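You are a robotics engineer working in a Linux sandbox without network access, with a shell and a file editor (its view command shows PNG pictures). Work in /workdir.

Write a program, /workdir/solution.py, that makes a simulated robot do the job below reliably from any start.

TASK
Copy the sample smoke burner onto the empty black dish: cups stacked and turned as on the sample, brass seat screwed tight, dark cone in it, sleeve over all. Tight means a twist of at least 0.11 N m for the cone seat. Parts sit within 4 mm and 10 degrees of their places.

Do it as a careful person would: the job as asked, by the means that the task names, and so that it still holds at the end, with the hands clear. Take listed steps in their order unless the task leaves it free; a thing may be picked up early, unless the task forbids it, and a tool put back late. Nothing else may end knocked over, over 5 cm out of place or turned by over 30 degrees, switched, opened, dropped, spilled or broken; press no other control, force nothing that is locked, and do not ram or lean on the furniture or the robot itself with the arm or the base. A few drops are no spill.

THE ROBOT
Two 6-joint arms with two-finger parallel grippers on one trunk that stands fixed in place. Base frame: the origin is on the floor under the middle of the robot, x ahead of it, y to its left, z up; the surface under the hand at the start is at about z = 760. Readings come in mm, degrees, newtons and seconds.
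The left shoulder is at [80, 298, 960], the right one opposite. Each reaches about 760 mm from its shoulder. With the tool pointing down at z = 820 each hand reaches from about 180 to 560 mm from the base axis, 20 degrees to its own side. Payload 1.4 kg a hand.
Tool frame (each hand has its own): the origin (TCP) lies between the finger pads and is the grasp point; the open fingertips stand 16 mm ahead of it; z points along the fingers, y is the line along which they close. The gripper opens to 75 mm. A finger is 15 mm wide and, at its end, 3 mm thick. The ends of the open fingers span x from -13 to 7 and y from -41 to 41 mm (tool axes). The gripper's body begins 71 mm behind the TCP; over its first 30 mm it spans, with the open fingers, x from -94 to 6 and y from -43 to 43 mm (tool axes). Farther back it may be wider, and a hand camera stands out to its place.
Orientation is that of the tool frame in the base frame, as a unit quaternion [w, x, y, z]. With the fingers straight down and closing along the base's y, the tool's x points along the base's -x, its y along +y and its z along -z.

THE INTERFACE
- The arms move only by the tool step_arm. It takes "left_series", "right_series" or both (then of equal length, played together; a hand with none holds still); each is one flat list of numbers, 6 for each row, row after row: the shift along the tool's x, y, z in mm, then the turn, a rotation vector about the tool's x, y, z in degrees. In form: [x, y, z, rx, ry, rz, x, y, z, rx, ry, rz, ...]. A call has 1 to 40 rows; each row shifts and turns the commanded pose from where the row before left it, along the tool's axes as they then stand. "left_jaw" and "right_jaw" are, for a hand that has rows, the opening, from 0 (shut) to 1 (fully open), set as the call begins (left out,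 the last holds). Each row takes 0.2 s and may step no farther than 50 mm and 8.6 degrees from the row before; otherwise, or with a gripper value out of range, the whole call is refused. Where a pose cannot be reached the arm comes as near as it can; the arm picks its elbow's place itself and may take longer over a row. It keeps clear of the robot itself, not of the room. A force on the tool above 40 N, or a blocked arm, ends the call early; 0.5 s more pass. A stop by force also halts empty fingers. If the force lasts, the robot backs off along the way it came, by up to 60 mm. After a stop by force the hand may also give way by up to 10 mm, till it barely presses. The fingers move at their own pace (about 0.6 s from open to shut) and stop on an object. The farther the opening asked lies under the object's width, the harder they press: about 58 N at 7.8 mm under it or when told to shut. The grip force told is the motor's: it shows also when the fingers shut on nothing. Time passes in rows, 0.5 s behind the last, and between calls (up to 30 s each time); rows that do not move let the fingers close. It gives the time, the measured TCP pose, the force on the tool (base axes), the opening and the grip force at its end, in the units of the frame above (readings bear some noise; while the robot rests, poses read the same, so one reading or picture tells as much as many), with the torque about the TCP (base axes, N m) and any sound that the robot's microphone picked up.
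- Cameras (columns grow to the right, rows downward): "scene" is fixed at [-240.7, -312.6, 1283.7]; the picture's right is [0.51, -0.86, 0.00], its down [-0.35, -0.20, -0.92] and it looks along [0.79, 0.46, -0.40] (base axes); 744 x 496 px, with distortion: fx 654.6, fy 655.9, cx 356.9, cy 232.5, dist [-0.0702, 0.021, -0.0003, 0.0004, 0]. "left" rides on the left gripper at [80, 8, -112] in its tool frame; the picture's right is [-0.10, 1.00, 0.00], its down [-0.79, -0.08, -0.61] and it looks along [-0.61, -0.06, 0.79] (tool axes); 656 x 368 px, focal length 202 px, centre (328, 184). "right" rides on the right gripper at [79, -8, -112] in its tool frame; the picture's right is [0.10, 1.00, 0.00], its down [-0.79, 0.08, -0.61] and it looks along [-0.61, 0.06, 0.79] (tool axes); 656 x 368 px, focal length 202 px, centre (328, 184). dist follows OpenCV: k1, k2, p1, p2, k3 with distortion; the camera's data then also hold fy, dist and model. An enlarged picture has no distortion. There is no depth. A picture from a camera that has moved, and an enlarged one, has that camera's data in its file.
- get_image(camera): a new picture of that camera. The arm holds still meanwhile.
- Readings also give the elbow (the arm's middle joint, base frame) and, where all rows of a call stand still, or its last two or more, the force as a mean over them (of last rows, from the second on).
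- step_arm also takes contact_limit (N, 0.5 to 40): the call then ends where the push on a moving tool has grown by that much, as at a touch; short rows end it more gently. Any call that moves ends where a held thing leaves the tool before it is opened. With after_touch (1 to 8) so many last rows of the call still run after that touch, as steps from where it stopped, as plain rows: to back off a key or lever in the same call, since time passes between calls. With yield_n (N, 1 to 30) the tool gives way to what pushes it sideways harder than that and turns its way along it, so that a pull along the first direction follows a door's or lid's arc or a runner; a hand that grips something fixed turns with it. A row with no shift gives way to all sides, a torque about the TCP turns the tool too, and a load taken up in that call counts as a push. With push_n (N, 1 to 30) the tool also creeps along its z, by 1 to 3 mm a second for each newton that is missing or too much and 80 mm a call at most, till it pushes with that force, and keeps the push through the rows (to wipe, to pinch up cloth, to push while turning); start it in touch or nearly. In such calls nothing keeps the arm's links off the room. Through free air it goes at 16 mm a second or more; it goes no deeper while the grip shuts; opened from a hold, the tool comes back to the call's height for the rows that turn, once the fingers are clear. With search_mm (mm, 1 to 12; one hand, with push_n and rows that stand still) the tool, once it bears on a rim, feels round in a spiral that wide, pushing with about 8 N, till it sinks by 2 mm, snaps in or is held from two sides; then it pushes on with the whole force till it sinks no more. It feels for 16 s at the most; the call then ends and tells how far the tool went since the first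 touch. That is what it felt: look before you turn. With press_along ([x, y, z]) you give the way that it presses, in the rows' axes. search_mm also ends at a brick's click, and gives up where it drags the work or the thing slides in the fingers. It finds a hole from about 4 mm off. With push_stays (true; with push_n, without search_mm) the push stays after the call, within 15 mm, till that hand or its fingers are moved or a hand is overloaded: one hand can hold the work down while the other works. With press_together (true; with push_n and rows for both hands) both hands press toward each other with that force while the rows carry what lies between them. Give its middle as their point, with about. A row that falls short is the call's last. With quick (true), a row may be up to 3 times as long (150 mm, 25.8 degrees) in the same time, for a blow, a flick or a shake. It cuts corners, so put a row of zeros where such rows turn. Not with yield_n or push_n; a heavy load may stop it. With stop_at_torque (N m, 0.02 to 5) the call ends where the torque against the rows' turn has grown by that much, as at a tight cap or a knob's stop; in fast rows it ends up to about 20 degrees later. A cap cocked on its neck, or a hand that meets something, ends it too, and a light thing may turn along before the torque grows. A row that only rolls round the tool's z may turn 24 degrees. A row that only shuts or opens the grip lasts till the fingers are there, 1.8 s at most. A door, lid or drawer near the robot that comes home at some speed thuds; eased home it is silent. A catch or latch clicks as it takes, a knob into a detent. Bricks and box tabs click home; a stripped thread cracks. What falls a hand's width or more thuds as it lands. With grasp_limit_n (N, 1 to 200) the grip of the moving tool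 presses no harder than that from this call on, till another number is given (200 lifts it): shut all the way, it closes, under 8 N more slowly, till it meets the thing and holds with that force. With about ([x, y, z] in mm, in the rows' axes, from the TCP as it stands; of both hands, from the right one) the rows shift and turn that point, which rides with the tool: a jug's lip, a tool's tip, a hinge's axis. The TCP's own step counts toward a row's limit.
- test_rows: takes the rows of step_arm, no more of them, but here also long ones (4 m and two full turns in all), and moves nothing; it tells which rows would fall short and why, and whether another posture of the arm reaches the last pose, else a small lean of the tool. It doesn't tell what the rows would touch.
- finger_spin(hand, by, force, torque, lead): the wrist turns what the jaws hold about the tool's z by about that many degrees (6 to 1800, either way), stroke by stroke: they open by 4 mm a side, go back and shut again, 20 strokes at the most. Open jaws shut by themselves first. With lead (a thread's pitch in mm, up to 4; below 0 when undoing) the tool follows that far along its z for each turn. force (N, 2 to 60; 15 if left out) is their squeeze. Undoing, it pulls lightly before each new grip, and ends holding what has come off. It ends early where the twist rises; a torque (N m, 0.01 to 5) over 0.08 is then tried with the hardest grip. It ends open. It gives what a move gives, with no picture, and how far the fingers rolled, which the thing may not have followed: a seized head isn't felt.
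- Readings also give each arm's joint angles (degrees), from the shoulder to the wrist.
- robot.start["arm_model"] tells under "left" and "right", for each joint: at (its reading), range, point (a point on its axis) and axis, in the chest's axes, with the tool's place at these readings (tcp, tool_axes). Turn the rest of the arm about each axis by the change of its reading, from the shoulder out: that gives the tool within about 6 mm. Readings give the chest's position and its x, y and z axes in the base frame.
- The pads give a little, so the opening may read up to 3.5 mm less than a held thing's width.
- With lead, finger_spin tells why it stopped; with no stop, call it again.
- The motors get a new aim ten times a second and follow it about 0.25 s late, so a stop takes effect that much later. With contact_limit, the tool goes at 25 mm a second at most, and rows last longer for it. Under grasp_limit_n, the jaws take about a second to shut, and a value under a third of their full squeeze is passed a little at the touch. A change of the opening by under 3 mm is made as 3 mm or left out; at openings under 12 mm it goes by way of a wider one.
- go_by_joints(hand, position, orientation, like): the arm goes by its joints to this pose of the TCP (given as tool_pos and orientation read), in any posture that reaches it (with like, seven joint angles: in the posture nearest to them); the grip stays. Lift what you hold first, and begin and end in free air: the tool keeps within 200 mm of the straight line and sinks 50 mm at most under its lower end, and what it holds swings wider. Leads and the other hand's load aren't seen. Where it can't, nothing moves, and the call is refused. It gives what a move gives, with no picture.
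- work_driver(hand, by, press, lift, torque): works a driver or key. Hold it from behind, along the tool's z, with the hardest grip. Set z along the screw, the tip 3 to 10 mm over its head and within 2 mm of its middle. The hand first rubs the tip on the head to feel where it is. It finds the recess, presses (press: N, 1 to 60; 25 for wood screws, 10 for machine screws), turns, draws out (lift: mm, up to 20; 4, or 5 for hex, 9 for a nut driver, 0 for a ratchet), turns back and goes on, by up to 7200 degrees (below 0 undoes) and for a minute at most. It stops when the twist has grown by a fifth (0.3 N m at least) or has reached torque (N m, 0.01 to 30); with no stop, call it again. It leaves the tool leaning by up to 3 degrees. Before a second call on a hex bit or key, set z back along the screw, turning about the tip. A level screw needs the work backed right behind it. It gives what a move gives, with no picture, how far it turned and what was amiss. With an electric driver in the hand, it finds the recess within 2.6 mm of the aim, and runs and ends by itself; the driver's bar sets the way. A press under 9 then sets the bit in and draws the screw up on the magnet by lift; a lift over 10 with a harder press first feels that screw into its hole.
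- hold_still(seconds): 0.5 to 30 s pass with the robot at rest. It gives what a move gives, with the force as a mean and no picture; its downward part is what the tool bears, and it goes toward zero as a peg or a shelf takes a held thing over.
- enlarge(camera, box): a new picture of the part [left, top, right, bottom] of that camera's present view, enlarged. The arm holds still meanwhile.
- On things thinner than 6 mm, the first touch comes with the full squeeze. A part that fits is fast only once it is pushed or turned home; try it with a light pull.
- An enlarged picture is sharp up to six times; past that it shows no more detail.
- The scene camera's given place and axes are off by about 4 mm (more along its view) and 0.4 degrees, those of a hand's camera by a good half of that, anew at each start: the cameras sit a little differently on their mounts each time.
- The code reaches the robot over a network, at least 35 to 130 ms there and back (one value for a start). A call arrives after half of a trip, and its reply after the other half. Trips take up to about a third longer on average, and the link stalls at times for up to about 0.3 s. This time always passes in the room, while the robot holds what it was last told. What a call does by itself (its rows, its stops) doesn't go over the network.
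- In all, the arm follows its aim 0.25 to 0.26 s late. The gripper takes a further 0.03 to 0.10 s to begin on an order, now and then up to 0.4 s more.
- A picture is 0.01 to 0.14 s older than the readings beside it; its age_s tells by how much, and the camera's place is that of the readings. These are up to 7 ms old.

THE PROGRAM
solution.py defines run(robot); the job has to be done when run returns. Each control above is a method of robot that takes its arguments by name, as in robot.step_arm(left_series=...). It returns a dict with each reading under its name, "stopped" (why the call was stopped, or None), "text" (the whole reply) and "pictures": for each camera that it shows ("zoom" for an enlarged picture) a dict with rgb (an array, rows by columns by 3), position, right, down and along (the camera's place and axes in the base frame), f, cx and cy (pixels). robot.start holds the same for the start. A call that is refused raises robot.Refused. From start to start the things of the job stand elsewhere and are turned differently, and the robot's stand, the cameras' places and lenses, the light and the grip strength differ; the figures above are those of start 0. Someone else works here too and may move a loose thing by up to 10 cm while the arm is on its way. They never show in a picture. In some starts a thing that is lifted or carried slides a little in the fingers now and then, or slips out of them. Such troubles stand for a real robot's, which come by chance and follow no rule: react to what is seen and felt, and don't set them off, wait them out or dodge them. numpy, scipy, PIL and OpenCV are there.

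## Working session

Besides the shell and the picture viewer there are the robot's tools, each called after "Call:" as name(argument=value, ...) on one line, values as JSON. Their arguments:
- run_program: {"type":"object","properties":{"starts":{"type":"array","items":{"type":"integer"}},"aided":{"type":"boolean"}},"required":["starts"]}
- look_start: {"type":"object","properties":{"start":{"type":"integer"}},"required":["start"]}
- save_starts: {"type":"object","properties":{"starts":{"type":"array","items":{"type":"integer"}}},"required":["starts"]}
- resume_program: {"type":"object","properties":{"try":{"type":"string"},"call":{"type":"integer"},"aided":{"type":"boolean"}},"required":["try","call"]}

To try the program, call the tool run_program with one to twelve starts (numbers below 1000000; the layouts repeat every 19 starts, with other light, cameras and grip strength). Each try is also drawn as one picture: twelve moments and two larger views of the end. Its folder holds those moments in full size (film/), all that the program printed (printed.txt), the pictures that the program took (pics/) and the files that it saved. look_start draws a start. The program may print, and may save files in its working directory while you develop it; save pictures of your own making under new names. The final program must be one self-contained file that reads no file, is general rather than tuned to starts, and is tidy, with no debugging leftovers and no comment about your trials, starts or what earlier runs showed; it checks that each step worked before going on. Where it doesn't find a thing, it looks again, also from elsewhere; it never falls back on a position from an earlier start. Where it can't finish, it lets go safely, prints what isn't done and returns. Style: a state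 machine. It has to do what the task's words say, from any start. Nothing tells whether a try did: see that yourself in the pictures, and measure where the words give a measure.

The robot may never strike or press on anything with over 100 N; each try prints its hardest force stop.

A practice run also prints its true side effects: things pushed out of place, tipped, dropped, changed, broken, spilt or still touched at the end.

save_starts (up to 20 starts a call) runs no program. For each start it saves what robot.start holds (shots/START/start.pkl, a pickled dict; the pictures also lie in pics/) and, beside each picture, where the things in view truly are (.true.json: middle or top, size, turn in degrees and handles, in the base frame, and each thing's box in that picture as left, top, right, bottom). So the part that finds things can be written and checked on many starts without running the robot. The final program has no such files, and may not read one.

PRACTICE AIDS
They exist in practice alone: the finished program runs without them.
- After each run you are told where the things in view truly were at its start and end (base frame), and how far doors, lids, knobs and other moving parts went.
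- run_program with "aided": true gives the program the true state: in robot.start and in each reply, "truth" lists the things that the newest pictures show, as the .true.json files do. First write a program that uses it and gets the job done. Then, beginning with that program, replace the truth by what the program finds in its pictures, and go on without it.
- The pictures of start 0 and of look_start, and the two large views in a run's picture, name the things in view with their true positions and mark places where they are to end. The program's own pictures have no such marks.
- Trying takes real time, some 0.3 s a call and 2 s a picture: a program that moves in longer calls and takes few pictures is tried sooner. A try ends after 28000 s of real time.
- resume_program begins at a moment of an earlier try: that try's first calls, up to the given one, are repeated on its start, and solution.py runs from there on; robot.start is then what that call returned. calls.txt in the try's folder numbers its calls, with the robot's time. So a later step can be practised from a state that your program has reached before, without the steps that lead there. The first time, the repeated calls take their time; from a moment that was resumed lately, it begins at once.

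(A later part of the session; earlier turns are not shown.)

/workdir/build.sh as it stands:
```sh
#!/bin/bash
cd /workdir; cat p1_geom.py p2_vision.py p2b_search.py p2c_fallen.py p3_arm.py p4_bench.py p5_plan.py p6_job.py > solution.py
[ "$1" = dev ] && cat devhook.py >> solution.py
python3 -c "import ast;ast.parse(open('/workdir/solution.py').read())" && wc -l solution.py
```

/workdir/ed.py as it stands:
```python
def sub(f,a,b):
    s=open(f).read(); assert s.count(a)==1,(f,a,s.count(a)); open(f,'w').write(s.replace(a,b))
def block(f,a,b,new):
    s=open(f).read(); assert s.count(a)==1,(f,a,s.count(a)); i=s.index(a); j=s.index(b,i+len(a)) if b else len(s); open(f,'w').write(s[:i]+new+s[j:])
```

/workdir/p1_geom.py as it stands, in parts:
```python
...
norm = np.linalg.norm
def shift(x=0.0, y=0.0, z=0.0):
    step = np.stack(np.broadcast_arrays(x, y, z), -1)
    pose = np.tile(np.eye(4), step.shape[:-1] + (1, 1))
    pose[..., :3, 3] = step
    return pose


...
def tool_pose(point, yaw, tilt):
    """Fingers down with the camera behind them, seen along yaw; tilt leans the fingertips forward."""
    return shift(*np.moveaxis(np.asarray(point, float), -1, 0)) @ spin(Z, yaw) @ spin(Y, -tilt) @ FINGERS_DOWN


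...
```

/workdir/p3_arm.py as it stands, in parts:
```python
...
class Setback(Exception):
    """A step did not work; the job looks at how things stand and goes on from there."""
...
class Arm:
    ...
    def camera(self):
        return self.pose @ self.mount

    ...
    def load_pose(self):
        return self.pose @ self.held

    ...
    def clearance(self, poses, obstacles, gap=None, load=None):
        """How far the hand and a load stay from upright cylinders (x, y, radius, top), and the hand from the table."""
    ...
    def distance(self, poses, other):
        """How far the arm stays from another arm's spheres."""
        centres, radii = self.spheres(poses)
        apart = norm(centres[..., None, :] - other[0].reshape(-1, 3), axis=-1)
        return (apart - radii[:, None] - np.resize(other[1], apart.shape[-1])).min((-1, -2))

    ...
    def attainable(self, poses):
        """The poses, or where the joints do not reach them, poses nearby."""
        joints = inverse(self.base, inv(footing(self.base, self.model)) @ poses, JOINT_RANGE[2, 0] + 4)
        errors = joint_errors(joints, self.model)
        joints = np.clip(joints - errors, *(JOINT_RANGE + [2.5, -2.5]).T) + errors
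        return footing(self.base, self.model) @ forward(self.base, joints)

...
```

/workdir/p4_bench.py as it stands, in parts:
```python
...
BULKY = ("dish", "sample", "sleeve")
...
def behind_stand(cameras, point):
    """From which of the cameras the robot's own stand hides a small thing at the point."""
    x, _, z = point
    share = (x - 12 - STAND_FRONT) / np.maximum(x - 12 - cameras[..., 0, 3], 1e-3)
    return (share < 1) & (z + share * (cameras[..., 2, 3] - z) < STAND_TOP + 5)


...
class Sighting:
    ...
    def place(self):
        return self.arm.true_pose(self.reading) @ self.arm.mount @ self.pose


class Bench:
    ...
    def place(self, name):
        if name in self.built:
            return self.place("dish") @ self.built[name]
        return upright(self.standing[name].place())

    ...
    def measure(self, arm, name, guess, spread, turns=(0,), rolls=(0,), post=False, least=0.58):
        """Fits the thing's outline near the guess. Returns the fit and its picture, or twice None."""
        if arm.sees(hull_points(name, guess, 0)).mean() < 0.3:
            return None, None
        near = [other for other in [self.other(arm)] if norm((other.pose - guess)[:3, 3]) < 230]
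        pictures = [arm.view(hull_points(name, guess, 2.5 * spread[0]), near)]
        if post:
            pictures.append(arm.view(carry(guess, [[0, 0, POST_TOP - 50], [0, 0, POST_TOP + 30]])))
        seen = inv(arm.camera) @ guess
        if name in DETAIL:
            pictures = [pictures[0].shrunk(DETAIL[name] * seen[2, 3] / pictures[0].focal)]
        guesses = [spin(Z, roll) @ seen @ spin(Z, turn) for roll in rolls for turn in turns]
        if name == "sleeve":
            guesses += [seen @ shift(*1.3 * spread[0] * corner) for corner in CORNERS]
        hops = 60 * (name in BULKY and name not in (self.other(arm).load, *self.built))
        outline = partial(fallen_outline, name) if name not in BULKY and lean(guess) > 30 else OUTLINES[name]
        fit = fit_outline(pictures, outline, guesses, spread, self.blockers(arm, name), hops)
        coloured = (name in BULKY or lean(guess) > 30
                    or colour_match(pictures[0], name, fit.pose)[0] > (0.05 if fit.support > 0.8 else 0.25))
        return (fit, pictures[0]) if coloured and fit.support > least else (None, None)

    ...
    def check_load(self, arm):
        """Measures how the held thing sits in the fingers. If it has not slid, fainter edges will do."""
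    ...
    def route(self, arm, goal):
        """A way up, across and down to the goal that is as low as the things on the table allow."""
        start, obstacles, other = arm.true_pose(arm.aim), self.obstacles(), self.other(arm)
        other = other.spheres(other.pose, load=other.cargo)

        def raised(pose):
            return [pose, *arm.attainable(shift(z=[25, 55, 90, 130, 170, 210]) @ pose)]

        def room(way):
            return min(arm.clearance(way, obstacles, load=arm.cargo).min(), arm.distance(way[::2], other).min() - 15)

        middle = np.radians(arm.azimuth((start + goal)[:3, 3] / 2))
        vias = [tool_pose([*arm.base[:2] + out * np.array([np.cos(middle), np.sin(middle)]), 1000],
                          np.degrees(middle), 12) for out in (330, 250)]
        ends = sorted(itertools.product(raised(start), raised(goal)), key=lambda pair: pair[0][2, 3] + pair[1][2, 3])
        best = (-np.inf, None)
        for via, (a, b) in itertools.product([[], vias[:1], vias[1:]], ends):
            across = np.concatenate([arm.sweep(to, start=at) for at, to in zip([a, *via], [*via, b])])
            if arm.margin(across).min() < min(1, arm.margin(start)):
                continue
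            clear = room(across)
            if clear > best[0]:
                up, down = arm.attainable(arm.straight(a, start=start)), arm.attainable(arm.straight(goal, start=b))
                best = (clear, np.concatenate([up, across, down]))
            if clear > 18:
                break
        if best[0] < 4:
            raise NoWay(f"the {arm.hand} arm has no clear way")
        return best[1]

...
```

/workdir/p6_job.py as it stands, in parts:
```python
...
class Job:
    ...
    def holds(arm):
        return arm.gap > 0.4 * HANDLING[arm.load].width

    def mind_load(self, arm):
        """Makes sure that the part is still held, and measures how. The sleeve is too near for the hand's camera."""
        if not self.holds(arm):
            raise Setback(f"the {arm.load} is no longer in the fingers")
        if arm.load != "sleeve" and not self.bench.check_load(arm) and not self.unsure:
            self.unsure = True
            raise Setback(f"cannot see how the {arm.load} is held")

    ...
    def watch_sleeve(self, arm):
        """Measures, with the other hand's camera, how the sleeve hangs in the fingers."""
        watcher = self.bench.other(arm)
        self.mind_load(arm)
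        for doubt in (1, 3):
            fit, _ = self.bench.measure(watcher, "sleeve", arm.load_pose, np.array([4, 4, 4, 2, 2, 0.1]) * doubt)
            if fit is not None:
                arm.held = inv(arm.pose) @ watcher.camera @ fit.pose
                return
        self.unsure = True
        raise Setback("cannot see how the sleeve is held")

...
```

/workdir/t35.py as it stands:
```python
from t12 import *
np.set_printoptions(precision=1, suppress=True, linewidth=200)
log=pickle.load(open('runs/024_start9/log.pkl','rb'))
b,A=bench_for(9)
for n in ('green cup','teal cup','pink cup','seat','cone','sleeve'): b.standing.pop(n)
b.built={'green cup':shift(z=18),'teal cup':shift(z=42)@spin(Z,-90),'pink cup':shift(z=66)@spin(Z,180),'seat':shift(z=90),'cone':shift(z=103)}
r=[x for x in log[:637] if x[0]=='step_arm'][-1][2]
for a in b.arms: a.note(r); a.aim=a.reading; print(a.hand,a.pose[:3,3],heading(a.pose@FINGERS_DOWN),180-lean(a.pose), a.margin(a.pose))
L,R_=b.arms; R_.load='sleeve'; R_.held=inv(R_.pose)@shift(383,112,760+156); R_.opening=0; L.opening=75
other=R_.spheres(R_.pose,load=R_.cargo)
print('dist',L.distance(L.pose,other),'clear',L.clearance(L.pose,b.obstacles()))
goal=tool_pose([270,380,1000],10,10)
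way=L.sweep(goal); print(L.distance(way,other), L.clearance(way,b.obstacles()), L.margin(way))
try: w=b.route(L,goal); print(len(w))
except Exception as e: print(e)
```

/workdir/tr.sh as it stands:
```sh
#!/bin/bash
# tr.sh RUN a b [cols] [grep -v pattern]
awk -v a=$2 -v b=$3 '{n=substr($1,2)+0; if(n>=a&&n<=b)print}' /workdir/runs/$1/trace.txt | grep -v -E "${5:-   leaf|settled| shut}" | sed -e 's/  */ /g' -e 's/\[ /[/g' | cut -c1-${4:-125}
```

```bash
cd /workdir && cat > /tmp/e.py <<'E'
from ed import *
sub('p4_bench.py','''        hops = 60 * (name in BULKY and name not in (self.other(arm).load, *self.built))
''','''        in_dish = name == "sleeve" and "dish" in self.standing and norm((guess - self.place("dish"))[:3, 3]) < 110
        hops = 60 * (name in BULKY and not in_dish)
''')
sub('p6_job.py','''        for doubt in (1, 3):
            fit, _ = self.bench.measure(watcher, "sleeve", arm.load_pose, np.array([4, 4, 4, 2, 2, 0.1]) * doubt)
''','''        for doubt, least in (1, 0.58), (3, 0.58), (0.5, 0.42):
            spread = doubt * np.array([4, 4, 4, 2, 2, 0.1])
            fit, _ = self.bench.measure(watcher, "sleeve", arm.load_pose, spread, least=least)
''')
sub('p6_job.py','''        """Makes sure that the part is still held, and measures how. The sleeve is too near for the hand's camera."""
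        if not self.holds(arm):
            raise Setback(f"the {arm.load} is no longer in the fingers")
        if arm.load != "sleeve" and not self.bench.check_load(arm) and not self.unsure:
''','''        """Makes sure that the part is still held and, if the hand's own camera can see it, measures how."""
        if not self.holds(arm):
            raise Setback(f"the {arm.load} is no longer in the fingers")
        in_view = arm.load != "sleeve" and not behind_stand(arm.camera, arm.load_pose[:3, 3])
        if in_view and not self.bench.check_load(arm) and not self.unsure:
''')
sub('p4_bench.py','''            return min(arm.clearance(way, obstacles, load=arm.cargo).min(), arm.distance(way[::2], other).min() - 15)
''','''            apart = arm.distance(way[::2], other).min()
            return min(arm.clearance(way, obstacles, load=arm.cargo).min(), 0.7 * apart - 5)
''')
sub('p4_bench.py','''        vias = [tool_pose([*arm.base[:2] + out * np.array([np.cos(middle), np.sin(middle)]), 1000],
                          np.degrees(middle), 12) for out in (330, 250)]
''','''        vias = [[tool_pose([*arm.base[:2] + out * np.array([np.cos(middle), np.sin(middle)]), 1000],
                           np.degrees(middle), 12)] for out in (330, 250)]
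        sidestep = arm.attainable(shift(y=[80 * arm.side]) @ start)
''')
sub('p4_bench.py','''itertools.product([[], vias[:1], vias[1:]], ends)''','''itertools.product([[], *vias, sidestep], ends)''')
E
python3 /tmp/e.py && cat p1_geom.py | sed -n 1,80p && python3 t35.py | tail -1 && ./build.sh dev
```

```text
"""Builds a copy of the sample smoke burner on the empty dish.

Lengths are in mm and angles in degrees; poses are 4 x 4 matrices. A thing's frame stands at the middle
of its foot with z up; for a cup that is the foot of its hub, and x points to its leaf.
"""
import itertools
from collections import Counter
from contextlib import suppress
from dataclasses import dataclass
from functools import cache, partial

import cv2
import numpy as np
from scipy.ndimage import gaussian_filter
from scipy.optimize import least_squares
from scipy.spatial.transform import Rotation

# ---------------------------------------------------------------------------------------------------
# The things
# ---------------------------------------------------------------------------------------------------

TABLE = 760.0
DISH_RADIUS, DISH_INNER, DISH_HEIGHT, DISH_FLOOR = 67.0, 62.8, 19.5, 8.0
BOSS_RADIUS, BOSS_TOP = 12.0, 17.6
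POST_HALF, POST_SHOULDER, STUD_RADIUS, POST_TOP = 4.0, 85.4, 3.0, 99.0
HUB_RADIUS, HUB_HEIGHT, HOLE_HALF, HOLE_MOUTH, LEAF_HEIGHT = 11.0, 24.0, 4.3, 6.0, 11.0
LEAVES = {"green cup": (29.0, 21.0), "teal cup": (26.0, 18.0), "pink cup": (23.0, 15.5)}  # offset, radius
SEAT_RADIUS, SEAT_INNER, NECK_RADIUS = 14.5, 11.1, 9.0
SEAT_HEIGHT, SEAT_NECK, SEAT_FLOOR = 19.0, 7.0, 14.6
CONE_RADIUS, CONE_HEIGHT = 8.65, 31.5
CONE_PROFILE = [(7.4, 0.0), (CONE_RADIUS, 1.9), (3.5, 29.2), (1.8, CONE_HEIGHT)]  # radius, height
SLEEVE_RADIUS, SLEEVE_WALL, SLEEVE_HEIGHT, SLEEVE_BAND = 58.2, 3.0, 140.0, 5.0
SLEEVE_WEIGHT = 2.5  # N
PLINTH_HEIGHT, PLINTH_HALF = 24.0, 68.0
STACK_TOP = BOSS_TOP + len(LEAVES) * HUB_HEIGHT


# ---------------------------------------------------------------------------------------------------
# Poses and kinematics (all of it works on stacks of poses, too)
# ---------------------------------------------------------------------------------------------------

X, Y, Z = range(3)
inv = np.linalg.inv
norm = np.linalg.norm


def shift(x=0.0, y=0.0, z=0.0):
    step = np.stack(np.broadcast_arrays(x, y, z), -1)
    pose = np.tile(np.eye(4), step.shape[:-1] + (1, 1))
    pose[..., :3, 3] = step
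    return pose


def spin(axis, degrees):
    angle = np.radians(np.asarray(degrees, float))
    pose = np.tile(np.eye(4), angle.shape + (1, 1))
    i, j = (axis + 1) % 3, (axis + 2) % 3
    pose[..., i, i] = pose[..., j, j] = np.cos(angle)
    pose[..., j, i], pose[..., i, j] = np.sin(angle), -np.sin(angle)
    return pose


def from_step(step):
    """The pose of a step: a shift followed by a rotation vector."""
    pose = shift(*step[:3])
    pose[:3, :3] = Rotation.from_rotvec(step[3:], degrees=True).as_matrix()
    return pose


def to_step(pose):
    return np.concatenate([pose[..., :3, 3], Rotation.from_matrix(pose[..., :3, :3]).as_rotvec(degrees=True)], -1)


def carry(pose, points):
    return np.asarray(points) @ np.swapaxes(pose[..., :3, :3], -1, -2) + pose[..., None, :3, 3]


def wrap(angle, period=360.0):
    return (angle + period / 2) % period - period / 2

17
2442 solution.py
```

Call:
run_program(starts=[27,28,29,30,31,32,33,34,35,36,37,38])

```text
start 27: the program ran to its end; ended at 975 s after 647 calls; force stops 0; side effects: none; picture: runs/025_start27/film.png
truly, at the start (base frame, mm): burner dish middle [442.0, -2.0, 809.0], turned -88.0 degrees; large leaf cup middle [303.0, -61.0, 772.0], turned 44.0 degrees; medium leaf cup middle [331.0, 117.0, 772.0], turned -12.0 degrees; small leaf cup middle [306.0, 42.0, 772.0], turned -79.0 degrees; backflow cone middle [363.0, 170.0, 776.0], turned -10.0 degrees; wind sleeve middle [450.0, -157.0, 830.0], turned 87.0 degrees; cone seat middle [323.0, -157.0, 769.0], turned -1.0 degrees; sample burner middle [472.0, 164.0, 846.0], turned -86.0 degrees; incense cone middle [584.0, -198.0, 783.0], turned -30.0 degrees; incense cone middle [582.0, -218.0, 783.0], turned -70.0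 degrees; tub lid middle [610.0, -230.0, 817.0], turned 85.0 degrees; incense cone middle [580.0, -237.0, 783.0], turned -110.0 degrees; incense cone middle [579.0, -256.0, 783.0], turned -150.0 degrees; reject bowl middle [605.0, -50.0, 794.0], turned 90.0 degrees; incense cone middle [603.0, -200.0, 783.0], turned 170.0 degrees; incense cone middle [601.0, -219.0, 783.0], turned 130.0 degrees
truly, at the end (base frame, mm): burner dish middle [443.0, -3.0, 809.0], turned -89.0 degrees; large leaf cup middle [443.0, -22.0, 790.0], turned -89.0 degrees; medium leaf cup middle [426.0, -2.0, 814.0], turned 177.0 degrees; small leaf cup middle [443.0, 11.0, 838.0], turned 90.0 degrees; backflow cone middle [443.0, -2.0, 880.0], turned -40.0 degrees; wind sleeve middle [442.0, -3.0, 838.0], turned 109.0 degrees; cone seat middle [443.0, -3.0, 859.0], turned -12.0 degrees; sample burner middle [472.0, 164.0, 846.0], turned -86.0 degrees; incense cone middle [579.0, -256.0, 783.0], turned -150.0 degrees; incense cone middle [580.0, -237.0, 783.0], turned -110.0 degrees; tub lid middle [610.0, -230.0, 817.0], turned 85.0 degrees; incense cone middle [598.0, -258.0, 783.0], turned 50.0 degrees; incense cone middle [582.0, -218.0, 783.0], turned -70.0 degrees; incense cone middle [600.0, -239.0, 783.0], turned 90.0 degrees; incense cone middle [584.0, -198.0, 783.0], turned -30.0 degrees; packed tub middle [610.0, -230.0, 789.0], turned 85.0 degrees
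truly, parts that move: ink pad lid turns from 0 (shut) to 170 (open) degrees: -0 at the start, -0 to -0 on the way, -0 at the end
#149 fetch: the right arm stopped early (stopped in row 5 (right hand): the held thing left the tool; the commanded
#272 fetch: the right arm stopped early (stopped in row 5 (right hand): the held thing left the tool; the commanded
#547 twist on the seat (N m): 0.04 0.08 0.17 0.12 0.14 0.15 0.16 0.18 0.16 0.22 0.18
#647 the burner is built

start 28: the program ran to its end; ended at 815 s after 565 calls; force stops 0; side effects: none; picture: runs/025_start28/film.png
truly, at the start (base frame, mm): burner dish middle [381.0, 112.0, 809.0], turned -92.0 degrees; large leaf cup middle [252.0, 54.0, 772.0], turned 8.0 degrees; medium leaf cup middle [271.0, 296.0, 772.0], turned -118.0 degrees; small leaf cup middle [271.0, 206.0, 772.0], turned 65.0 degrees; backflow cone middle [203.0, 187.0, 776.0], turned -42.0 degrees; wind sleeve middle [379.0, -117.0, 830.0], turned -2.0 degrees; cone seat middle [287.0, -7.0, 769.0], turned -15.0 degrees; incense cone middle [528.0, -156.0, 783.0], turned -150.0 degrees; incense cone middle [582.0, -383.0, 782.0], turned 30.0 degrees; incense cone middle [548.0, -158.0, 783.0], turned 50.0 degrees; incense cone middle [530.0, -137.0, 783.0], turned -110.0 degrees; incense cone middle [584.0, -403.0, 778.0], turned -112.0 degrees; incense cone middle [600.0, -384.0, 782.0], turned -28.0 degrees; tub lid middle [560.0, -130.0, 817.0], turned 85.0 degrees; incense cone middle [567.0, -160.0, 783.0], turned -110.0 degrees; incense cone middle [549.0, -139.0, 783.0], turned 90.0 degrees
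truly, at the end (base frame, mm): burner dish middle [383.0, 110.0, 809.0], turned -93.0 degrees; large leaf cup middle [382.0, 90.0, 790.0], turned -93.0 degrees; medium leaf cup middle [366.0, 111.0, 814.0], turned 177.0 degrees; small leaf cup middle [384.0, 124.0, 838.0], turned 86.0 degrees; backflow cone middle [384.0, 111.0, 880.0], turned -74.0 degrees; wind sleeve middle [382.0, 109.0, 838.0], turned 39.0 degrees; cone seat middle [383.0, 110.0, 859.0], turned 28.0 degrees; sample burner middle [447.0, 271.0, 846.0], turned -95.0 degrees; incense cone middle [582.0, -383.0, 782.0], turned 30.0 degrees; incense cone middle [584.0, -403.0, 778.0], turned -112.0 degrees; incense cone middle [589.0, -423.0, 776.0], turned 80.0 degrees; incense cone middle [589.0, -444.0, 778.0], turned -111.0 degrees; incense cone middle [600.0, -384.0, 782.0], turned -28.0 degrees; incense cone middle [604.0, -402.0, 781.0], turned 45.0 degrees; incense cone middle [594.0, -464.0, 776.0], turned -44.0 degrees; incense cone middle [528.0, -156.0, 783.0], turned -150.0 degrees
truly, parts that move: ink pad lid turns from 0 (shut) to 170 (open) degrees: -0 at the start, -0 to -0 on the way, -0 at the end
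#468 twist on the seat (N m): 0.08 0.15 0.12 0.11 0.13 0.16 0.16 0.23 0.19
#565 the burner is built

start 29: the program ran to its end; ended at 863 s after 602 calls; force stops 0; side effects: none; picture: runs/025_start29/film.png
truly, at the start (base frame, mm): burner dish middle [400.0, -2.0, 809.0], turned -90.0 degrees; large leaf cup middle [275.0, -142.0, 772.0], turned 131.0 degrees; medium leaf cup middle [251.0, 167.0, 772.0], turned 69.0 degrees; small leaf cup middle [210.0, -47.0, 772.0], turned 153.0 degrees; backflow cone middle [436.0, -136.0, 776.0], turned 75.0 degrees; wind sleeve middle [413.0, -240.0, 830.0], turned 10.0 degrees; cone seat middle [350.0, -120.0, 769.0], turned 141.0 degrees; sample burner middle [433.0, 174.0, 846.0], turned -92.0 degrees; tub lid middle [560.0, -230.0, 817.0], turned 85.0 degrees; incense cone middle [534.0, -198.0, 783.0], turned -30.0 degrees; incense cone middle [532.0, -218.0, 783.0], turned -70.0 degrees; incense cone middle [530.0, -237.0, 783.0], turned -110.0 degrees; incense cone middle [529.0, -256.0, 783.0], turned -150.0 degrees; incense cone middle [553.0, -200.0, 783.0], turned 170.0 degrees; incense cone middle [551.0, -219.0, 783.0], turned 130.0 degrees; incense cone middle [550.0, -239.0, 783.0], turned 90.0 degrees
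truly, at the end (base frame, mm): burner dish middle [403.0, -2.0, 809.0], turned -91.0 degrees; large leaf cup middle [402.0, -21.0, 790.0], turned -91.0 degrees; medium leaf cup middle [386.0, -1.0, 814.0], turned 178.0 degrees; small leaf cup middle [403.0, 12.0, 838.0], turned 89.0 degrees; backflow cone middle [402.0, -1.0, 880.0], turned -128.0 degrees; wind sleeve middle [401.0, -2.0, 838.0], turned 47.0 degrees; cone seat middle [403.0, -2.0, 859.0], turned 168.0 degrees; sample burner middle [433.0, 174.0, 846.0], turned -92.0 degrees; incense cone middle [529.0, -256.0, 783.0], turned -150.0 degrees; incense cone middle [530.0, -237.0, 783.0], turned -110.0 degrees; tub lid middle [560.0, -230.0, 817.0], turned 85.0 degrees; incense cone middle [548.0, -258.0, 783.0], turned 50.0 degrees; incense cone middle [532.0, -218.0, 783.0], turned -70.0 degrees; incense cone middle [550.0, -239.0, 783.0], turned 90.0 degrees; incense cone middle [534.0, -198.0, 783.0], turned -30.0 degrees; incense cone middle [567.0, -260.0, 783.0], turned -110.0 degrees
truly, parts that move: ink pad lid turns from 0 (shut) to 170 (open) degrees: -0 at the start, -0 to -0 on the way, -0 at the end
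#467 twist on the seat (N m): 0.05 0.07 0.08 0.09 0.06 0.15 0.17 0.23
#560 retake: the sleeve did not sit well
#602 the burner is built

start 30: the program ran to its end; ended at 811 s after 572 calls; force stops 0; side effects: none; picture: runs/025_start30/film.png
truly, at the start (base frame, mm): burner dish middle [394.0, 34.0, 809.0], turned -92.0 degrees; large leaf cup middle [240.0, -68.0, 772.0], turned -7.0 degrees; medium leaf cup middle [262.0, 246.0, 772.0], turned -94.0 degrees; small leaf cup middle [254.0, 117.0, 772.0], turned -167.0 degrees; backflow cone middle [321.0, 166.0, 776.0], turned -33.0 degrees; wind sleeve middle [390.0, -123.0, 830.0], turned -12.0 degrees; cone seat middle [283.0, -149.0, 769.0], turned -47.0 degrees; sample burner middle [456.0, 209.0, 846.0], turned -79.0 degrees; incense cone middle [582.0, -432.0, 782.0], turned 30.0 degrees; incense cone middle [585.0, -453.0, 778.0], turned -112.0 degrees; incense cone middle [589.0, -473.0, 776.0], turned 80.0 degrees; broken cone middle [549.0, 9.0, 781.0], turned 140.0 degrees; reject bowl middle [555.0, 0.0, 794.0], turned 90.0 degrees; incense cone middle [589.0, -494.0, 778.0], turned -111.0 degrees; incense cone middle [600.0, -434.0, 782.0], turned -28.0 degrees; incense cone middle [604.0, -452.0, 781.0], turned 46.0 degrees
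truly, at the end (base frame, mm): burner dish middle [395.0, 33.0, 809.0], turned -92.0 degrees; large leaf cup middle [394.0, 14.0, 790.0], turned -93.0 degrees; medium leaf cup middle [379.0, 34.0, 814.0], turned 178.0 degrees; small leaf cup middle [396.0, 47.0, 838.0], turned 87.0 degrees; backflow cone middle [396.0, 33.0, 880.0], turned -36.0 degrees; wind sleeve middle [394.0, 32.0, 838.0], turned -32.0 degrees; cone seat middle [395.0, 33.0, 859.0], turned -121.0 degrees; sample burner middle [456.0, 209.0, 846.0], turned -79.0 degrees; incense cone middle [529.0, -206.0, 783.0], turned -150.0 degrees; incense cone middle [582.0, -432.0, 782.0], turned 30.0 degrees; incense cone middle [585.0, -453.0, 778.0], turned -112.0 degrees; incense cone middle [530.0, -187.0, 783.0], turned -110.0 degrees; incense cone middle [548.0, -208.0, 783.0], turned 50.0 degrees; tub lid middle [560.0, -180.0, 817.0], turned 85.0 degrees; incense cone middle [589.0, -473.0, 776.0], turned 80.0 degrees; incense cone middle [600.0, -434.0, 782.0], turned -28.0 degrees
truly, parts that move: ink pad lid turns from 0 (shut) to 170 (open) degrees: -0 at the start, -0 to -0 on the way, -0 at the end
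#480 twist on the seat (N m): 0.07 0.12 0.24 0.14 0.15 0.17 0.21
#572 the burner is built

start 31: the program ran to its end; ended at 849 s after 615 calls; force stops 0; side effects: none; picture: runs/025_start31/film.png
truly, at the start (base frame, mm): burner dish middle [449.0, 1.0, 809.0], turned -89.0 degrees; large leaf cup middle [318.0, -121.0, 772.0], turned 10.0 degrees; medium leaf cup middle [293.0, 143.0, 772.0], turned -68.0 degrees; small leaf cup middle [301.0, 20.0, 772.0], turned -124.0 degrees; backflow cone middle [329.0, -50.0, 776.0], turned -132.0 degrees; wind sleeve middle [446.0, -167.0, 830.0], turned 98.0 degrees; cone seat middle [310.0, -231.0, 769.0], turned -168.0 degrees; sample burner middle [485.0, 157.0, 846.0], turned -89.0 degrees; incense cone middle [584.0, -198.0, 783.0], turned -30.0 degrees; tub lid middle [610.0, -230.0, 817.0], turned 85.0 degrees; incense cone middle [582.0, -218.0, 783.0], turned -70.0 degrees; incense cone middle [580.0, -237.0, 783.0], turned -110.0 degrees; incense cone middle [579.0, -256.0, 783.0], turned -150.0 degrees; incense cone middle [603.0, -200.0, 783.0], turned 170.0 degrees; incense cone middle [601.0, -219.0, 783.0], turned 130.0 degrees; incense cone middle [600.0, -239.0, 783.0], turned 90.0 degrees
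truly, at the end (base frame, mm): burner dish middle [449.0, 0.0, 809.0], turned -90.0 degrees; large leaf cup middle [450.0, -20.0, 790.0], turned -90.0 degrees; medium leaf cup middle [433.0, 0.0, 814.0], turned 180.0 degrees; small leaf cup middle [450.0, 14.0, 838.0], turned 89.0 degrees; backflow cone middle [449.0, 0.0, 880.0], turned -140.0 degrees; wind sleeve middle [448.0, -1.0, 838.0], turned 120.0 degrees; cone seat middle [449.0, 0.0, 859.0], turned -147.0 degrees; sample burner middle [485.0, 157.0, 846.0], turned -89.0 degrees; incense cone middle [579.0, -256.0, 783.0], turned -150.0 degrees; incense cone middle [580.0, -237.0, 783.0], turned -110.0 degrees; tub lid middle [610.0, -230.0, 817.0], turned 85.0 degrees; incense cone middle [598.0, -258.0, 783.0], turned 50.0 degrees; incense cone middle [582.0, -218.0, 783.0], turned -70.0 degrees; incense cone middle [600.0, -239.0, 783.0], turned 90.0 degrees; incense cone middle [584.0, -198.0, 783.0], turned -30.0 degrees; packed tub middle [610.0, -230.0, 789.0], turned 85.0 degrees
truly, parts that move: ink pad lid turns from 0 (shut) to 170 (open) degrees: -0 at the start, -0 to -0 on the way, -0 at the end
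#149 fetch: the teal cup is not where it was
#519 twist on the seat (N m): 0.02 0.11 0.13 0.11 0.14 0.13 0.20 0.21
#615 the burner is built

start 32: the program ran to its end; ended at 950 s after 682 calls; force stops 0; side effects: none; picture: runs/025_start32/film.png
truly, at the start (base frame, mm): burner dish middle [450.0, 48.0, 809.0], turned -90.0 degrees; large leaf cup middle [305.0, -5.0, 772.0], turned -168.0 degrees; medium leaf cup middle [315.0, 190.0, 772.0], turned -144.0 degrees; small leaf cup middle [413.0, -269.0, 772.0], turned -92.0 degrees; backflow cone middle [307.0, 77.0, 776.0], turned 31.0 degrees; wind sleeve middle [454.0, -113.0, 830.0], turned 93.0 degrees; cone seat middle [308.0, -134.0, 769.0], turned -9.0 degrees; sample burner middle [475.0, 201.0, 846.0], turned -88.0 degrees; incense cone middle [632.0, -432.0, 782.0], turned 30.0 degrees; incense cone middle [635.0, -453.0, 778.0], turned -112.0 degrees; incense cone middle [639.0, -473.0, 776.0], turned 80.0 degrees; incense cone middle [639.0, -494.0, 778.0], turned -111.0 degrees; reject bowl middle [605.0, 0.0, 794.0], turned 90.0 degrees; incense cone middle [650.0, -434.0, 782.0], turned -28.0 degrees; incense cone middle [579.0, -206.0, 783.0], turned -150.0 degrees; incense cone middle [654.0, -452.0, 781.0], turned 46.0 degrees
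truly, at the end (base frame, mm): burner dish middle [451.0, 48.0, 809.0], turned -90.0 degrees; large leaf cup middle [452.0, 29.0, 790.0], turned -90.0 degrees; medium leaf cup middle [434.0, 48.0, 814.0], turned -180.0 degrees; small leaf cup middle [452.0, 62.0, 838.0], turned 90.0 degrees; backflow cone middle [452.0, 48.0, 880.0], turned 49.0 degrees; wind sleeve middle [450.0, 48.0, 838.0], turned 138.0 degrees; cone seat middle [451.0, 48.0, 859.0], turned 38.0 degrees; sample burner middle [475.0, 201.0, 846.0], turned -88.0 degrees; incense cone middle [579.0, -206.0, 783.0], turned -150.0 degrees; incense cone middle [580.0, -187.0, 783.0], turned -110.0 degrees; incense cone middle [632.0, -432.0, 782.0], turned 30.0 degrees; incense cone middle [598.0, -208.0, 783.0], turned 50.0 degrees; tub lid middle [610.0, -180.0, 817.0], turned 85.0 degrees; incense cone middle [635.0, -453.0, 778.0], turned -112.0 degrees; incense cone middle [582.0, -168.0, 783.0], turned -70.0 degrees; incense cone middle [600.0, -189.0, 783.0], turned 90.0 degrees
truly, parts that move: ink pad lid turns from 0 (shut) to 170 (open) degrees: -0 at the start, -0 to -0 on the way, -0 at the end
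#544 twist on the seat (N m): 0.14 0.10 0.14 0.17 0.15 0.20 0.24
#648 retake: the sleeve did not sit well
#682 the burner is built

start 33: the program ran to its end; ended at 844 s after 573 calls; force stops 0; side effects: none; picture: runs/025_start33/film.png
truly, at the start (base frame, mm): burner dish middle [378.0, -53.0, 809.0], turned -94.0 degrees; large leaf cup middle [245.0, 57.0, 772.0], turned -15.0 degrees; medium leaf cup middle [299.0, 142.0, 772.0], turned -109.0 degrees; small leaf cup middle [259.0, -21.0, 772.0], turned -41.0 degrees; backflow cone middle [388.0, -179.0, 776.0], turned -131.0 degrees; wind sleeve middle [408.0, -332.0, 830.0], turned -174.0 degrees; cone seat middle [259.0, -139.0, 769.0], turned 120.0 degrees; sample burner middle [420.0, 122.0, 846.0], turned -97.0 degrees; incense cone middle [534.0, -248.0, 783.0], turned -30.0 degrees; tub lid middle [560.0, -280.0, 817.0], turned 85.0 degrees; incense cone middle [532.0, -268.0, 783.0], turned -70.0 degrees; reject bowl middle [555.0, -100.0, 794.0], turned 90.0 degrees; incense cone middle [530.0, -287.0, 783.0], turned -110.0 degrees; broken cone middle [549.0, -91.0, 781.0], turned 140.0 degrees; broken cone middle [559.0, -110.0, 779.0], turned 90.0 degrees; incense cone middle [529.0, -306.0, 783.0], turned -150.0 degrees
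truly, at the end (base frame, mm): burner dish middle [363.0, -77.0, 809.0], turned -94.0 degrees; large leaf cup middle [362.0, -97.0, 790.0], turned -94.0 degrees; medium leaf cup middle [346.0, -76.0, 814.0], turned 177.0 degrees; small leaf cup middle [365.0, -63.0, 838.0], turned 85.0 degrees; backflow cone middle [363.0, -76.0, 880.0], turned -63.0 degrees; wind sleeve middle [362.0, -78.0, 838.0], turned -144.0 degrees; cone seat middle [363.0, -77.0, 859.0], turned 107.0 degrees; incense cone middle [529.0, -306.0, 783.0], turned -150.0 degrees; incense cone middle [530.0, -287.0, 783.0], turned -110.0 degrees; tub lid middle [560.0, -280.0, 817.0], turned 85.0 degrees; sample burner middle [420.0, 122.0, 846.0], turned -97.0 degrees; incense cone middle [532.0, -268.0, 783.0], turned -70.0 degrees; incense cone middle [548.0, -308.0, 783.0], turned 50.0 degrees; incense cone middle [550.0, -289.0, 783.0], turned 90.0 degrees; incense cone middle [534.0, -248.0, 783.0], turned -30.0 degrees; packed tub middle [560.0, -280.0, 789.0], turned 85.0 degrees
truly, parts that move: ink pad lid turns from 0 (shut) to 170 (open) degrees: -0 at the start, -0 to -0 on the way, -0 at the end
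#475 twist on the seat (N m): 0.05 0.11 0.17 0.18
#573 the burner is built

start 34: the program ran to its end; ended at 868 s after 603 calls; force stops 0; side effects: none; picture: runs/025_start34/film.png
truly, at the start (base frame, mm): burner dish middle [485.0, -25.0, 809.0], turned -99.0 degrees; large leaf cup middle [346.0, -9.0, 772.0], turned 77.0 degrees; medium leaf cup middle [360.0, 206.0, 772.0], turned -133.0 degrees; small leaf cup middle [428.0, 131.0, 772.0], turned 30.0 degrees; backflow cone middle [354.0, -228.0, 776.0], turned 170.0 degrees; wind sleeve middle [484.0, -238.0, 830.0], turned -102.0 degrees; cone seat middle [347.0, -83.0, 769.0], turned -157.0 degrees; sample burner middle [550.0, 168.0, 846.0], turned -98.0 degrees; incense cone middle [634.0, -198.0, 783.0], turned -30.0 degrees; incense cone middle [632.0, -218.0, 783.0], turned -70.0 degrees; incense cone middle [630.0, -237.0, 783.0], turned -110.0 degrees; tub lid middle [660.0, -230.0, 817.0], turned 85.0 degrees; incense cone middle [629.0, -256.0, 783.0], turned -150.0 degrees; incense cone middle [653.0, -200.0, 783.0], turned 170.0 degrees; incense cone middle [651.0, -219.0, 783.0], turned 130.0 degrees; incense cone middle [650.0, -239.0, 783.0], turned 90.0 degrees
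truly, at the end (base frame, mm): burner dish middle [486.0, -26.0, 809.0], turned -99.0 degrees; large leaf cup middle [482.0, -45.0, 790.0], turned -99.0 degrees; medium leaf cup middle [469.0, -23.0, 814.0], turned 169.0 degrees; small leaf cup middle [488.0, -12.0, 838.0], turned 80.0 degrees; backflow cone middle [486.0, -25.0, 880.0], turned 140.0 degrees; wind sleeve middle [484.0, -27.0, 838.0], turned -81.0 degrees; cone seat middle [486.0, -26.0, 859.0], turned -148.0 degrees; sample burner middle [550.0, 168.0, 846.0], turned -98.0 degrees; incense cone middle [629.0, -256.0, 783.0], turned -150.0 degrees; incense cone middle [630.0, -237.0, 783.0], turned -110.0 degrees
truly, parts that move: ink pad lid turns from 0 (shut) to 170 (open) degrees: -0 at the start, -0 to -0 on the way, -0 at the end
#513 twist on the seat (N m): 0.01 0.10 0.08 0.09 0.14 0.12 0.17 0.17
#603 the burner is built

start 35: the program ran to its end; ended at 849 s after 567 calls; force stops 0; side effects: none; picture: runs/025_start35/film.png
truly, at the start (base frame, mm): burner dish middle [400.0, -52.0, 809.0], turned -90.0 degrees; large leaf cup middle [226.0, -125.0, 772.0], turned -88.0 degrees; medium leaf cup middle [280.0, 118.0, 772.0], turned -126.0 degrees; small leaf cup middle [277.0, -42.0, 772.0], turned -90.0 degrees; backflow cone middle [266.0, 21.0, 776.0], turned -143.0 degrees; wind sleeve middle [330.0, -201.0, 830.0], turned -89.0 degrees; cone seat middle [356.0, -297.0, 769.0], turned -83.0 degrees; sample burner middle [414.0, 106.0, 846.0], turned -86.0 degrees; incense cone middle [534.0, -248.0, 783.0], turned -30.0 degrees; tub lid middle [560.0, -280.0, 817.0], turned 85.0 degrees; incense cone middle [532.0, -268.0, 783.0], turned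 -70.0 degrees; incense cone middle [530.0, -287.0, 783.0], turned -110.0 degrees; incense cone middle [529.0, -306.0, 783.0], turned -150.0 degrees; reject bowl middle [555.0, -100.0, 794.0], turned 90.0 degrees; incense cone middle [553.0, -250.0, 783.0], turned 170.0 degrees; incense cone middle [551.0, -269.0, 783.0], turned 130.0 degrees
truly, at the end (base frame, mm): burner dish middle [400.0, -52.0, 809.0], turned -90.0 degrees; large leaf cup middle [400.0, -72.0, 790.0], turned -90.0 degrees; medium leaf cup middle [383.0, -51.0, 814.0], turned 179.0 degrees; small leaf cup middle [400.0, -38.0, 838.0], turned 90.0 degrees; backflow cone middle [401.0, -52.0, 880.0], turned -174.0 degrees; wind sleeve middle [399.0, -53.0, 838.0], turned -62.0 degrees; cone seat middle [400.0, -52.0, 859.0], turned -156.0 degrees; incense cone middle [529.0, -306.0, 783.0], turned -150.0 degrees; incense cone middle [530.0, -287.0, 783.0], turned -110.0 degrees; tub lid middle [560.0, -280.0, 817.0], turned 85.0 degrees; incense cone middle [532.0, -268.0, 783.0], turned -70.0 degrees; incense cone middle [548.0, -308.0, 783.0], turned 50.0 degrees; sample burner middle [414.0, 106.0, 846.0], turned -86.0 degrees; incense cone middle [550.0, -289.0, 783.0], turned 90.0 degrees; incense cone middle [534.0, -248.0, 783.0], turned -30.0 degrees; packed tub middle [560.0, -280.0, 789.0], turned 85.0 degrees
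truly, parts that move: ink pad lid turns from 0 (shut) to 170 (open) degrees: -0 at the start, -0 to -0 on the way, -0 at the end
#480 twist on the seat (N m): 0.08 0.12 0.10 0.15 0.16 0.18 0.19
#567 the burner is built

start 36: the program ran to its end; ended at 960 s after 630 calls; force stops 0; side effects: none; picture: runs/025_start36/film.png
truly, at the start (base frame, mm): burner dish middle [430.0, 43.0, 809.0], turned -86.0 degrees; large leaf cup middle [300.0, -46.0, 772.0], turned -74.0 degrees; medium leaf cup middle [337.0, 225.0, 772.0], turned 33.0 degrees; small leaf cup middle [289.0, 84.0, 772.0], turned -96.0 degrees; backflow cone middle [457.0, -63.0, 776.0], turned 53.0 degrees; wind sleeve middle [458.0, -194.0, 830.0], turned -178.0 degrees; cone seat middle [345.0, -243.0, 769.0], turned -146.0 degrees; sample burner middle [458.0, 216.0, 846.0], turned -92.0 degrees; broken cone middle [599.0, 9.0, 781.0], turned 140.0 degrees; reject bowl middle [605.0, 0.0, 794.0], turned 90.0 degrees; broken cone middle [609.0, -10.0, 779.0], turned 90.0 degrees; incense cone middle [632.0, -433.0, 782.0], turned 30.0 degrees; incense cone middle [634.0, -453.0, 778.0], turned -112.0 degrees
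truly, at the end (base frame, mm): burner dish middle [431.0, 44.0, 809.0], turned -86.0 degrees; large leaf cup middle [433.0, 24.0, 790.0], turned -86.0 degrees; medium leaf cup middle [415.0, 43.0, 814.0], turned -177.0 degrees; small leaf cup middle [431.0, 58.0, 838.0], turned 93.0 degrees; backflow cone middle [432.0, 45.0, 880.0], turned 61.0 degrees; wind sleeve middle [430.0, 44.0, 838.0], turned -142.0 degrees; cone seat middle [431.0, 44.0, 859.0], turned -167.0 degrees; sample burner middle [458.0, 216.0, 846.0], turned -92.0 degrees; incense cone middle [578.0, -206.0, 783.0], turned -150.0 degrees; incense cone middle [580.0, -187.0, 783.0], turned -110.0 degrees; incense cone middle [632.0, -433.0, 782.0], turned 30.0 degrees; incense cone middle [598.0, -208.0, 783.0], turned 50.0 degrees; tub lid middle [610.0, -180.0, 817.0], turned 85.0 degrees; incense cone middle [634.0, -453.0, 778.0], turned -112.0 degrees; incense cone middle [582.0, -168.0, 783.0], turned -70.0 degrees; incense cone middle [599.0, -189.0, 783.0], turned 90.0 degrees
truly, parts that move: ink pad lid turns from 0 (shut) to 170 (open) degrees: -0 at the start, -0 to -0 on the way, -0 at the end
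#84 read_dish: the sleeve has been moved
#248 start_seat: the right arm stopped early (stopped in row 4 (right hand): the held thing left the tool; the comm
#524 twist on the seat (N m): 0.08 0.11 0.09 0.11 0.16 0.16 0.18 0.16 0.22 0.24
#630 the burner is built

start 37: the program ran to its end; ended at 2142 s after 1699 calls; force stops 0; side effects: none; picture: runs/025_start37/film.png
truly, at the start (base frame, mm): burner dish middle [435.0, 86.0, 809.0], turned -100.0 degrees; large leaf cup middle [309.0, -125.0, 772.0], turned 118.0 degrees; medium leaf cup middle [264.0, 195.0, 772.0], turned 37.0 degrees; small leaf cup middle [323.0, 30.0, 772.0], turned 86.0 degrees; backflow cone middle [291.0, 330.0, 776.0], turned -151.0 degrees; wind sleeve middle [453.0, -157.0, 830.0], turned -159.0 degrees; cone seat middle [353.0, -34.0, 769.0], turned -179.0 degrees; sample burner middle [454.0, 274.0, 846.0], turned -96.0 degrees; incense cone middle [584.0, -98.0, 783.0], turned -30.0 degrees; incense cone middle [582.0, -118.0, 783.0], turned -70.0 degrees; tub lid middle [610.0, -130.0, 817.0], turned 85.0 degrees; incense cone middle [580.0, -137.0, 783.0], turned -110.0 degrees; incense cone middle [578.0, -156.0, 783.0], turned -150.0 degrees; reject bowl middle [605.0, 50.0, 794.0], turned 90.0 degrees; broken cone middle [599.0, 59.0, 781.0], turned 140.0 degrees; incense cone middle [603.0, -100.0, 783.0], turned 170.0 degrees
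truly, at the end (base frame, mm): burner dish middle [437.0, 89.0, 809.0], turned -103.0 degrees; large leaf cup middle [432.0, 70.0, 790.0], turned -104.0 degrees; medium leaf cup middle [421.0, 94.0, 814.0], turned 166.0 degrees; small leaf cup middle [440.0, 103.0, 838.0], turned 76.0 degrees; backflow cone middle [436.0, 89.0, 880.0], turned 113.0 degrees; wind sleeve middle [436.0, 88.0, 838.0], turned -136.0 degrees; cone seat middle [437.0, 89.0, 859.0], turned -143.0 degrees; sample burner middle [454.0, 274.0, 846.0], turned -96.0 degrees; incense cone middle [632.0, -383.0, 782.0], turned 30.0 degrees; incense cone middle [634.0, -403.0, 778.0], turned -112.0 degrees; incense cone middle [639.0, -423.0, 776.0], turned 80.0 degrees; incense cone middle [639.0, -444.0, 778.0], turned -111.0 degrees; incense cone middle [650.0, -384.0, 782.0], turned -28.0 degrees; incense cone middle [578.0, -156.0, 783.0], turned -150.0 degrees; incense cone middle [644.0, -464.0, 776.0], turned -44.0 degrees; incense cone middle [654.0, -402.0, 781.0], turned 45.0 degrees
truly, parts that move: ink pad lid turns from 0 (shut) to 170 (open) degrees: -0 at the start, -0 to -0 on the way, -0 at the end
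#195 stack_cup: the left arm stopped early (stopped in row 10 (left hand): the held thing left the tool; the comman
#212 check_part: the pink cup is not on the dish
#438 search: cannot find the pink cup
#479 pick_up: no hand can get at the fallen pink cup
#718 search: cannot find the pink cup
#955 search: cannot find the pink cup
#1191 search: cannot find the pink cup
#1218 pick_up: no hand can get at the fallen pink cup
#1596 twist on the seat (N m): 0.01 0.11 0.09 0.12 0.09 0.13 0.19 0.18
#1699 the burner is built

start 38: the program ran to its end; ended at 836 s after 619 calls; force stops 0; side effects: none; picture: runs/025_start38/film.png
truly, at the start (base frame, mm): burner dish middle [485.0, 90.0, 809.0], turned -92.0 degrees; large leaf cup middle [371.0, 37.0, 772.0], turned -99.0 degrees; medium leaf cup middle [354.0, 214.0, 772.0], turned 179.0 degrees; small leaf cup middle [359.0, 115.0, 772.0], turned -174.0 degrees; backflow cone middle [357.0, 298.0, 776.0], turned -98.0 degrees; wind sleeve middle [510.0, -60.0, 830.0], turned 90.0 degrees; cone seat middle [369.0, -39.0, 769.0], turned -44.0 degrees; sample burner middle [482.0, 266.0, 846.0], turned -103.0 degrees; incense cone middle [628.0, -156.0, 783.0], turned -150.0 degrees; incense cone middle [630.0, -137.0, 783.0], turned -110.0 degrees; incense cone middle [632.0, -118.0, 783.0], turned -70.0 degrees; incense cone middle [682.0, -383.0, 782.0], turned 30.0 degrees; tub lid middle [660.0, -130.0, 817.0], turned 85.0 degrees; incense cone middle [684.0, -403.0, 778.0], turned -112.0 degrees; packed tub middle [660.0, -130.0, 789.0], turned 85.0 degrees; incense cone middle [634.0, -98.0, 783.0], turned -30.0 degrees
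truly, at the end (base frame, mm): burner dish middle [486.0, 91.0, 809.0], turned -93.0 degrees; large leaf cup middle [485.0, 71.0, 790.0], turned -93.0 degrees; medium leaf cup middle [469.0, 92.0, 814.0], turned 176.0 degrees; small leaf cup middle [488.0, 105.0, 838.0], turned 86.0 degrees; backflow cone middle [486.0, 90.0, 880.0], turned -113.0 degrees; wind sleeve middle [485.0, 91.0, 838.0], turned 104.0 degrees; cone seat middle [486.0, 91.0, 859.0], turned 11.0 degrees; sample burner middle [482.0, 266.0, 846.0], turned -103.0 degrees
truly, parts that move: ink pad lid turns from 0 (shut) to 170 (open) degrees: -0 at the start, -0 to -0 on the way, -0 at the end
#494 twist on the seat (N m): 0.02 0.06 0.14 0.12 0.12 0.16 0.17 0.17
#619 the burner is built
```

```bash
cd /workdir && grep -E "dish OK" runs/025_start33/trace.txt | sed -e 's/  */ /g' -e 's/\[ /[/g' | awk '{print $1,$2,$(NF-6),$(NF-5)}' | tr '\n' ';' ; echo; ./tr.sh 025_start29 535 562 150; ./tr.sh 025_start32 630 650 150
```

```text
#7 l [376.5 -70.5;#19 l [378.4 -56.9;#30 l [374.0 -54.2;#40 r [367.5 -83.0;#48 r [378.5 -56.5;#53 r [377.4 -55.2;#61 r [377.5 -56.1;#82 l [359.9 -80.9;#88 r [360.3 -78.8;#109 r [361.3 -79.5;#116 r [360.4 -78.3;#138 r [360.9 -78.0;#160 r [362.1 -80.7;#168 r [361.7 -80.2;#188 r [361.5 -79.6;#208 l [361.9 -79.6;#213 l [361.7 -79.7;#229 l [361.9 -79.1;#254 r [362.4 -79.6;#258 r [362.1 -79.7;#477 r [363.6 -79.4;#495 r [362.8 -78.6;#506 r [363.3 -78.9;#519 r [363.5 -79.1;#538 l [361.7 -81.1;#570 l [361.7 -80.5;
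#537 l sleeve OK sup 0.75 n146 col 0.71 d [-0.1 -0.8 -0.0 0.0] at [403.5 -4.8 793.8] h 40 lean 0.3 
#537 miss@35 [-1.6 -0.3 -1.6 -0.0 0.3 0.0]
#542 l sleeve OK sup 0.77 n150 col 0.72 d [0.2 -0.4 0.0 0.0] at [405.8 -3.3 796.2] h 40 lean 0.2 
#542 miss@35 [1.2 -0.6 0.7 -0.1 -0.2 0.1]
#545 l sleeve OK sup 0.69 n141 col 0.57 d [-0.3 0.6 -0.1 -0.0] at [403.8 -4.0 782.6] h 40 lean 0.1 
#545 miss@23 [-0.8 0.2 -0.9 0.1 -0.0 -0.3]
#547 l sleeve OK sup 0.67 n131 col 0.57 d [-0.2 0.1 0.3 0.0] at [403.1 -4.0 774.2] h 40 lean 0.3 
#547 miss@13 [-1.3 0.6 0.7 -0.0 0.3 -0.1]
#549 l sleeve OK sup 0.67 n130 col 0.55 d [1.0 -0.9 -0.8 -0.0] at [404.9 -4.0 772.7] h 40 lean 0.2 
#549 miss@13 [0.1 -0.6 -0.7 -0.1 0.1 -0.1]
#550 lower -1.7 [404.7 -4.5 766.8] down -1.5
#552 == check_part t 796
#553 l dish OK sup 0.88 n104 col 0.14 d [0.3 0.1 0.3 0.0] at [404.8 -3.5 760.3] h 0 lean 0.3 
#554 l sleeve OK sup 0.68 n172 col 0.40 d [-0.3 -3.4 -2.9 -0.1] at [406.7 -6.5 765.3] h 40 lean 0.8 
#554 inspect sleeve [-0.3 -3.4 -2.9 -0.8 -0.2 -0.1]
#554 == retake t 796
#560 >> retake: the sleeve did not sit well
#560 == recover t 806
#630 l sleeve OK sup 0.82 n134 col 0.52 d [1.1 -0.5 -1.0 0.0] at [452.7 50.8 794.9] h 40 lean 0.3 
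#630 miss@35 [0.5 -0.7 -1.0 0.3 -0.0 0.0]
#632 l sleeve OK sup 0.78 n129 col 0.48 d [-0.6 -1.0 0.6 0.0] at [452.2 50.4 784.7] h 40 lean 0.3 
#632 miss@23 [-0.1 -0.7 0.8 -0.1 0.2 0.2]
#635 l sleeve OK sup 0.79 n120 col 0.49 d [1.0 0.2 -0.3 -0.0] at [452.5 51.6 772.7] h 40 lean 0.3 
#635 miss@13 [0.9 0.0 -1.2 0.1 -0.3 0.2]
#637 lower -2.6 [451.7 49.9 766.2] down 1.5
#639 == check_part t 888
#640 l dish OK sup 0.93 n101 col 0.15 d [-0.2 0.1 0.5 0.0] at [451.7 51.1 760.5] h -0 lean 0.1 
#641 l sleeve OK sup 0.65 n171 col 0.48 d [-3.4 2.3 -0.3 -0.1] at [447.6 50.6 768.2] h 40 lean 0.4 
#641 inspect sleeve [-3.4 2.3 -0.3 0.3 0.3 -0.1]
#641 == retake t 888
#648 >> retake: the sleeve did not sit well
#648 == recover t 897
```

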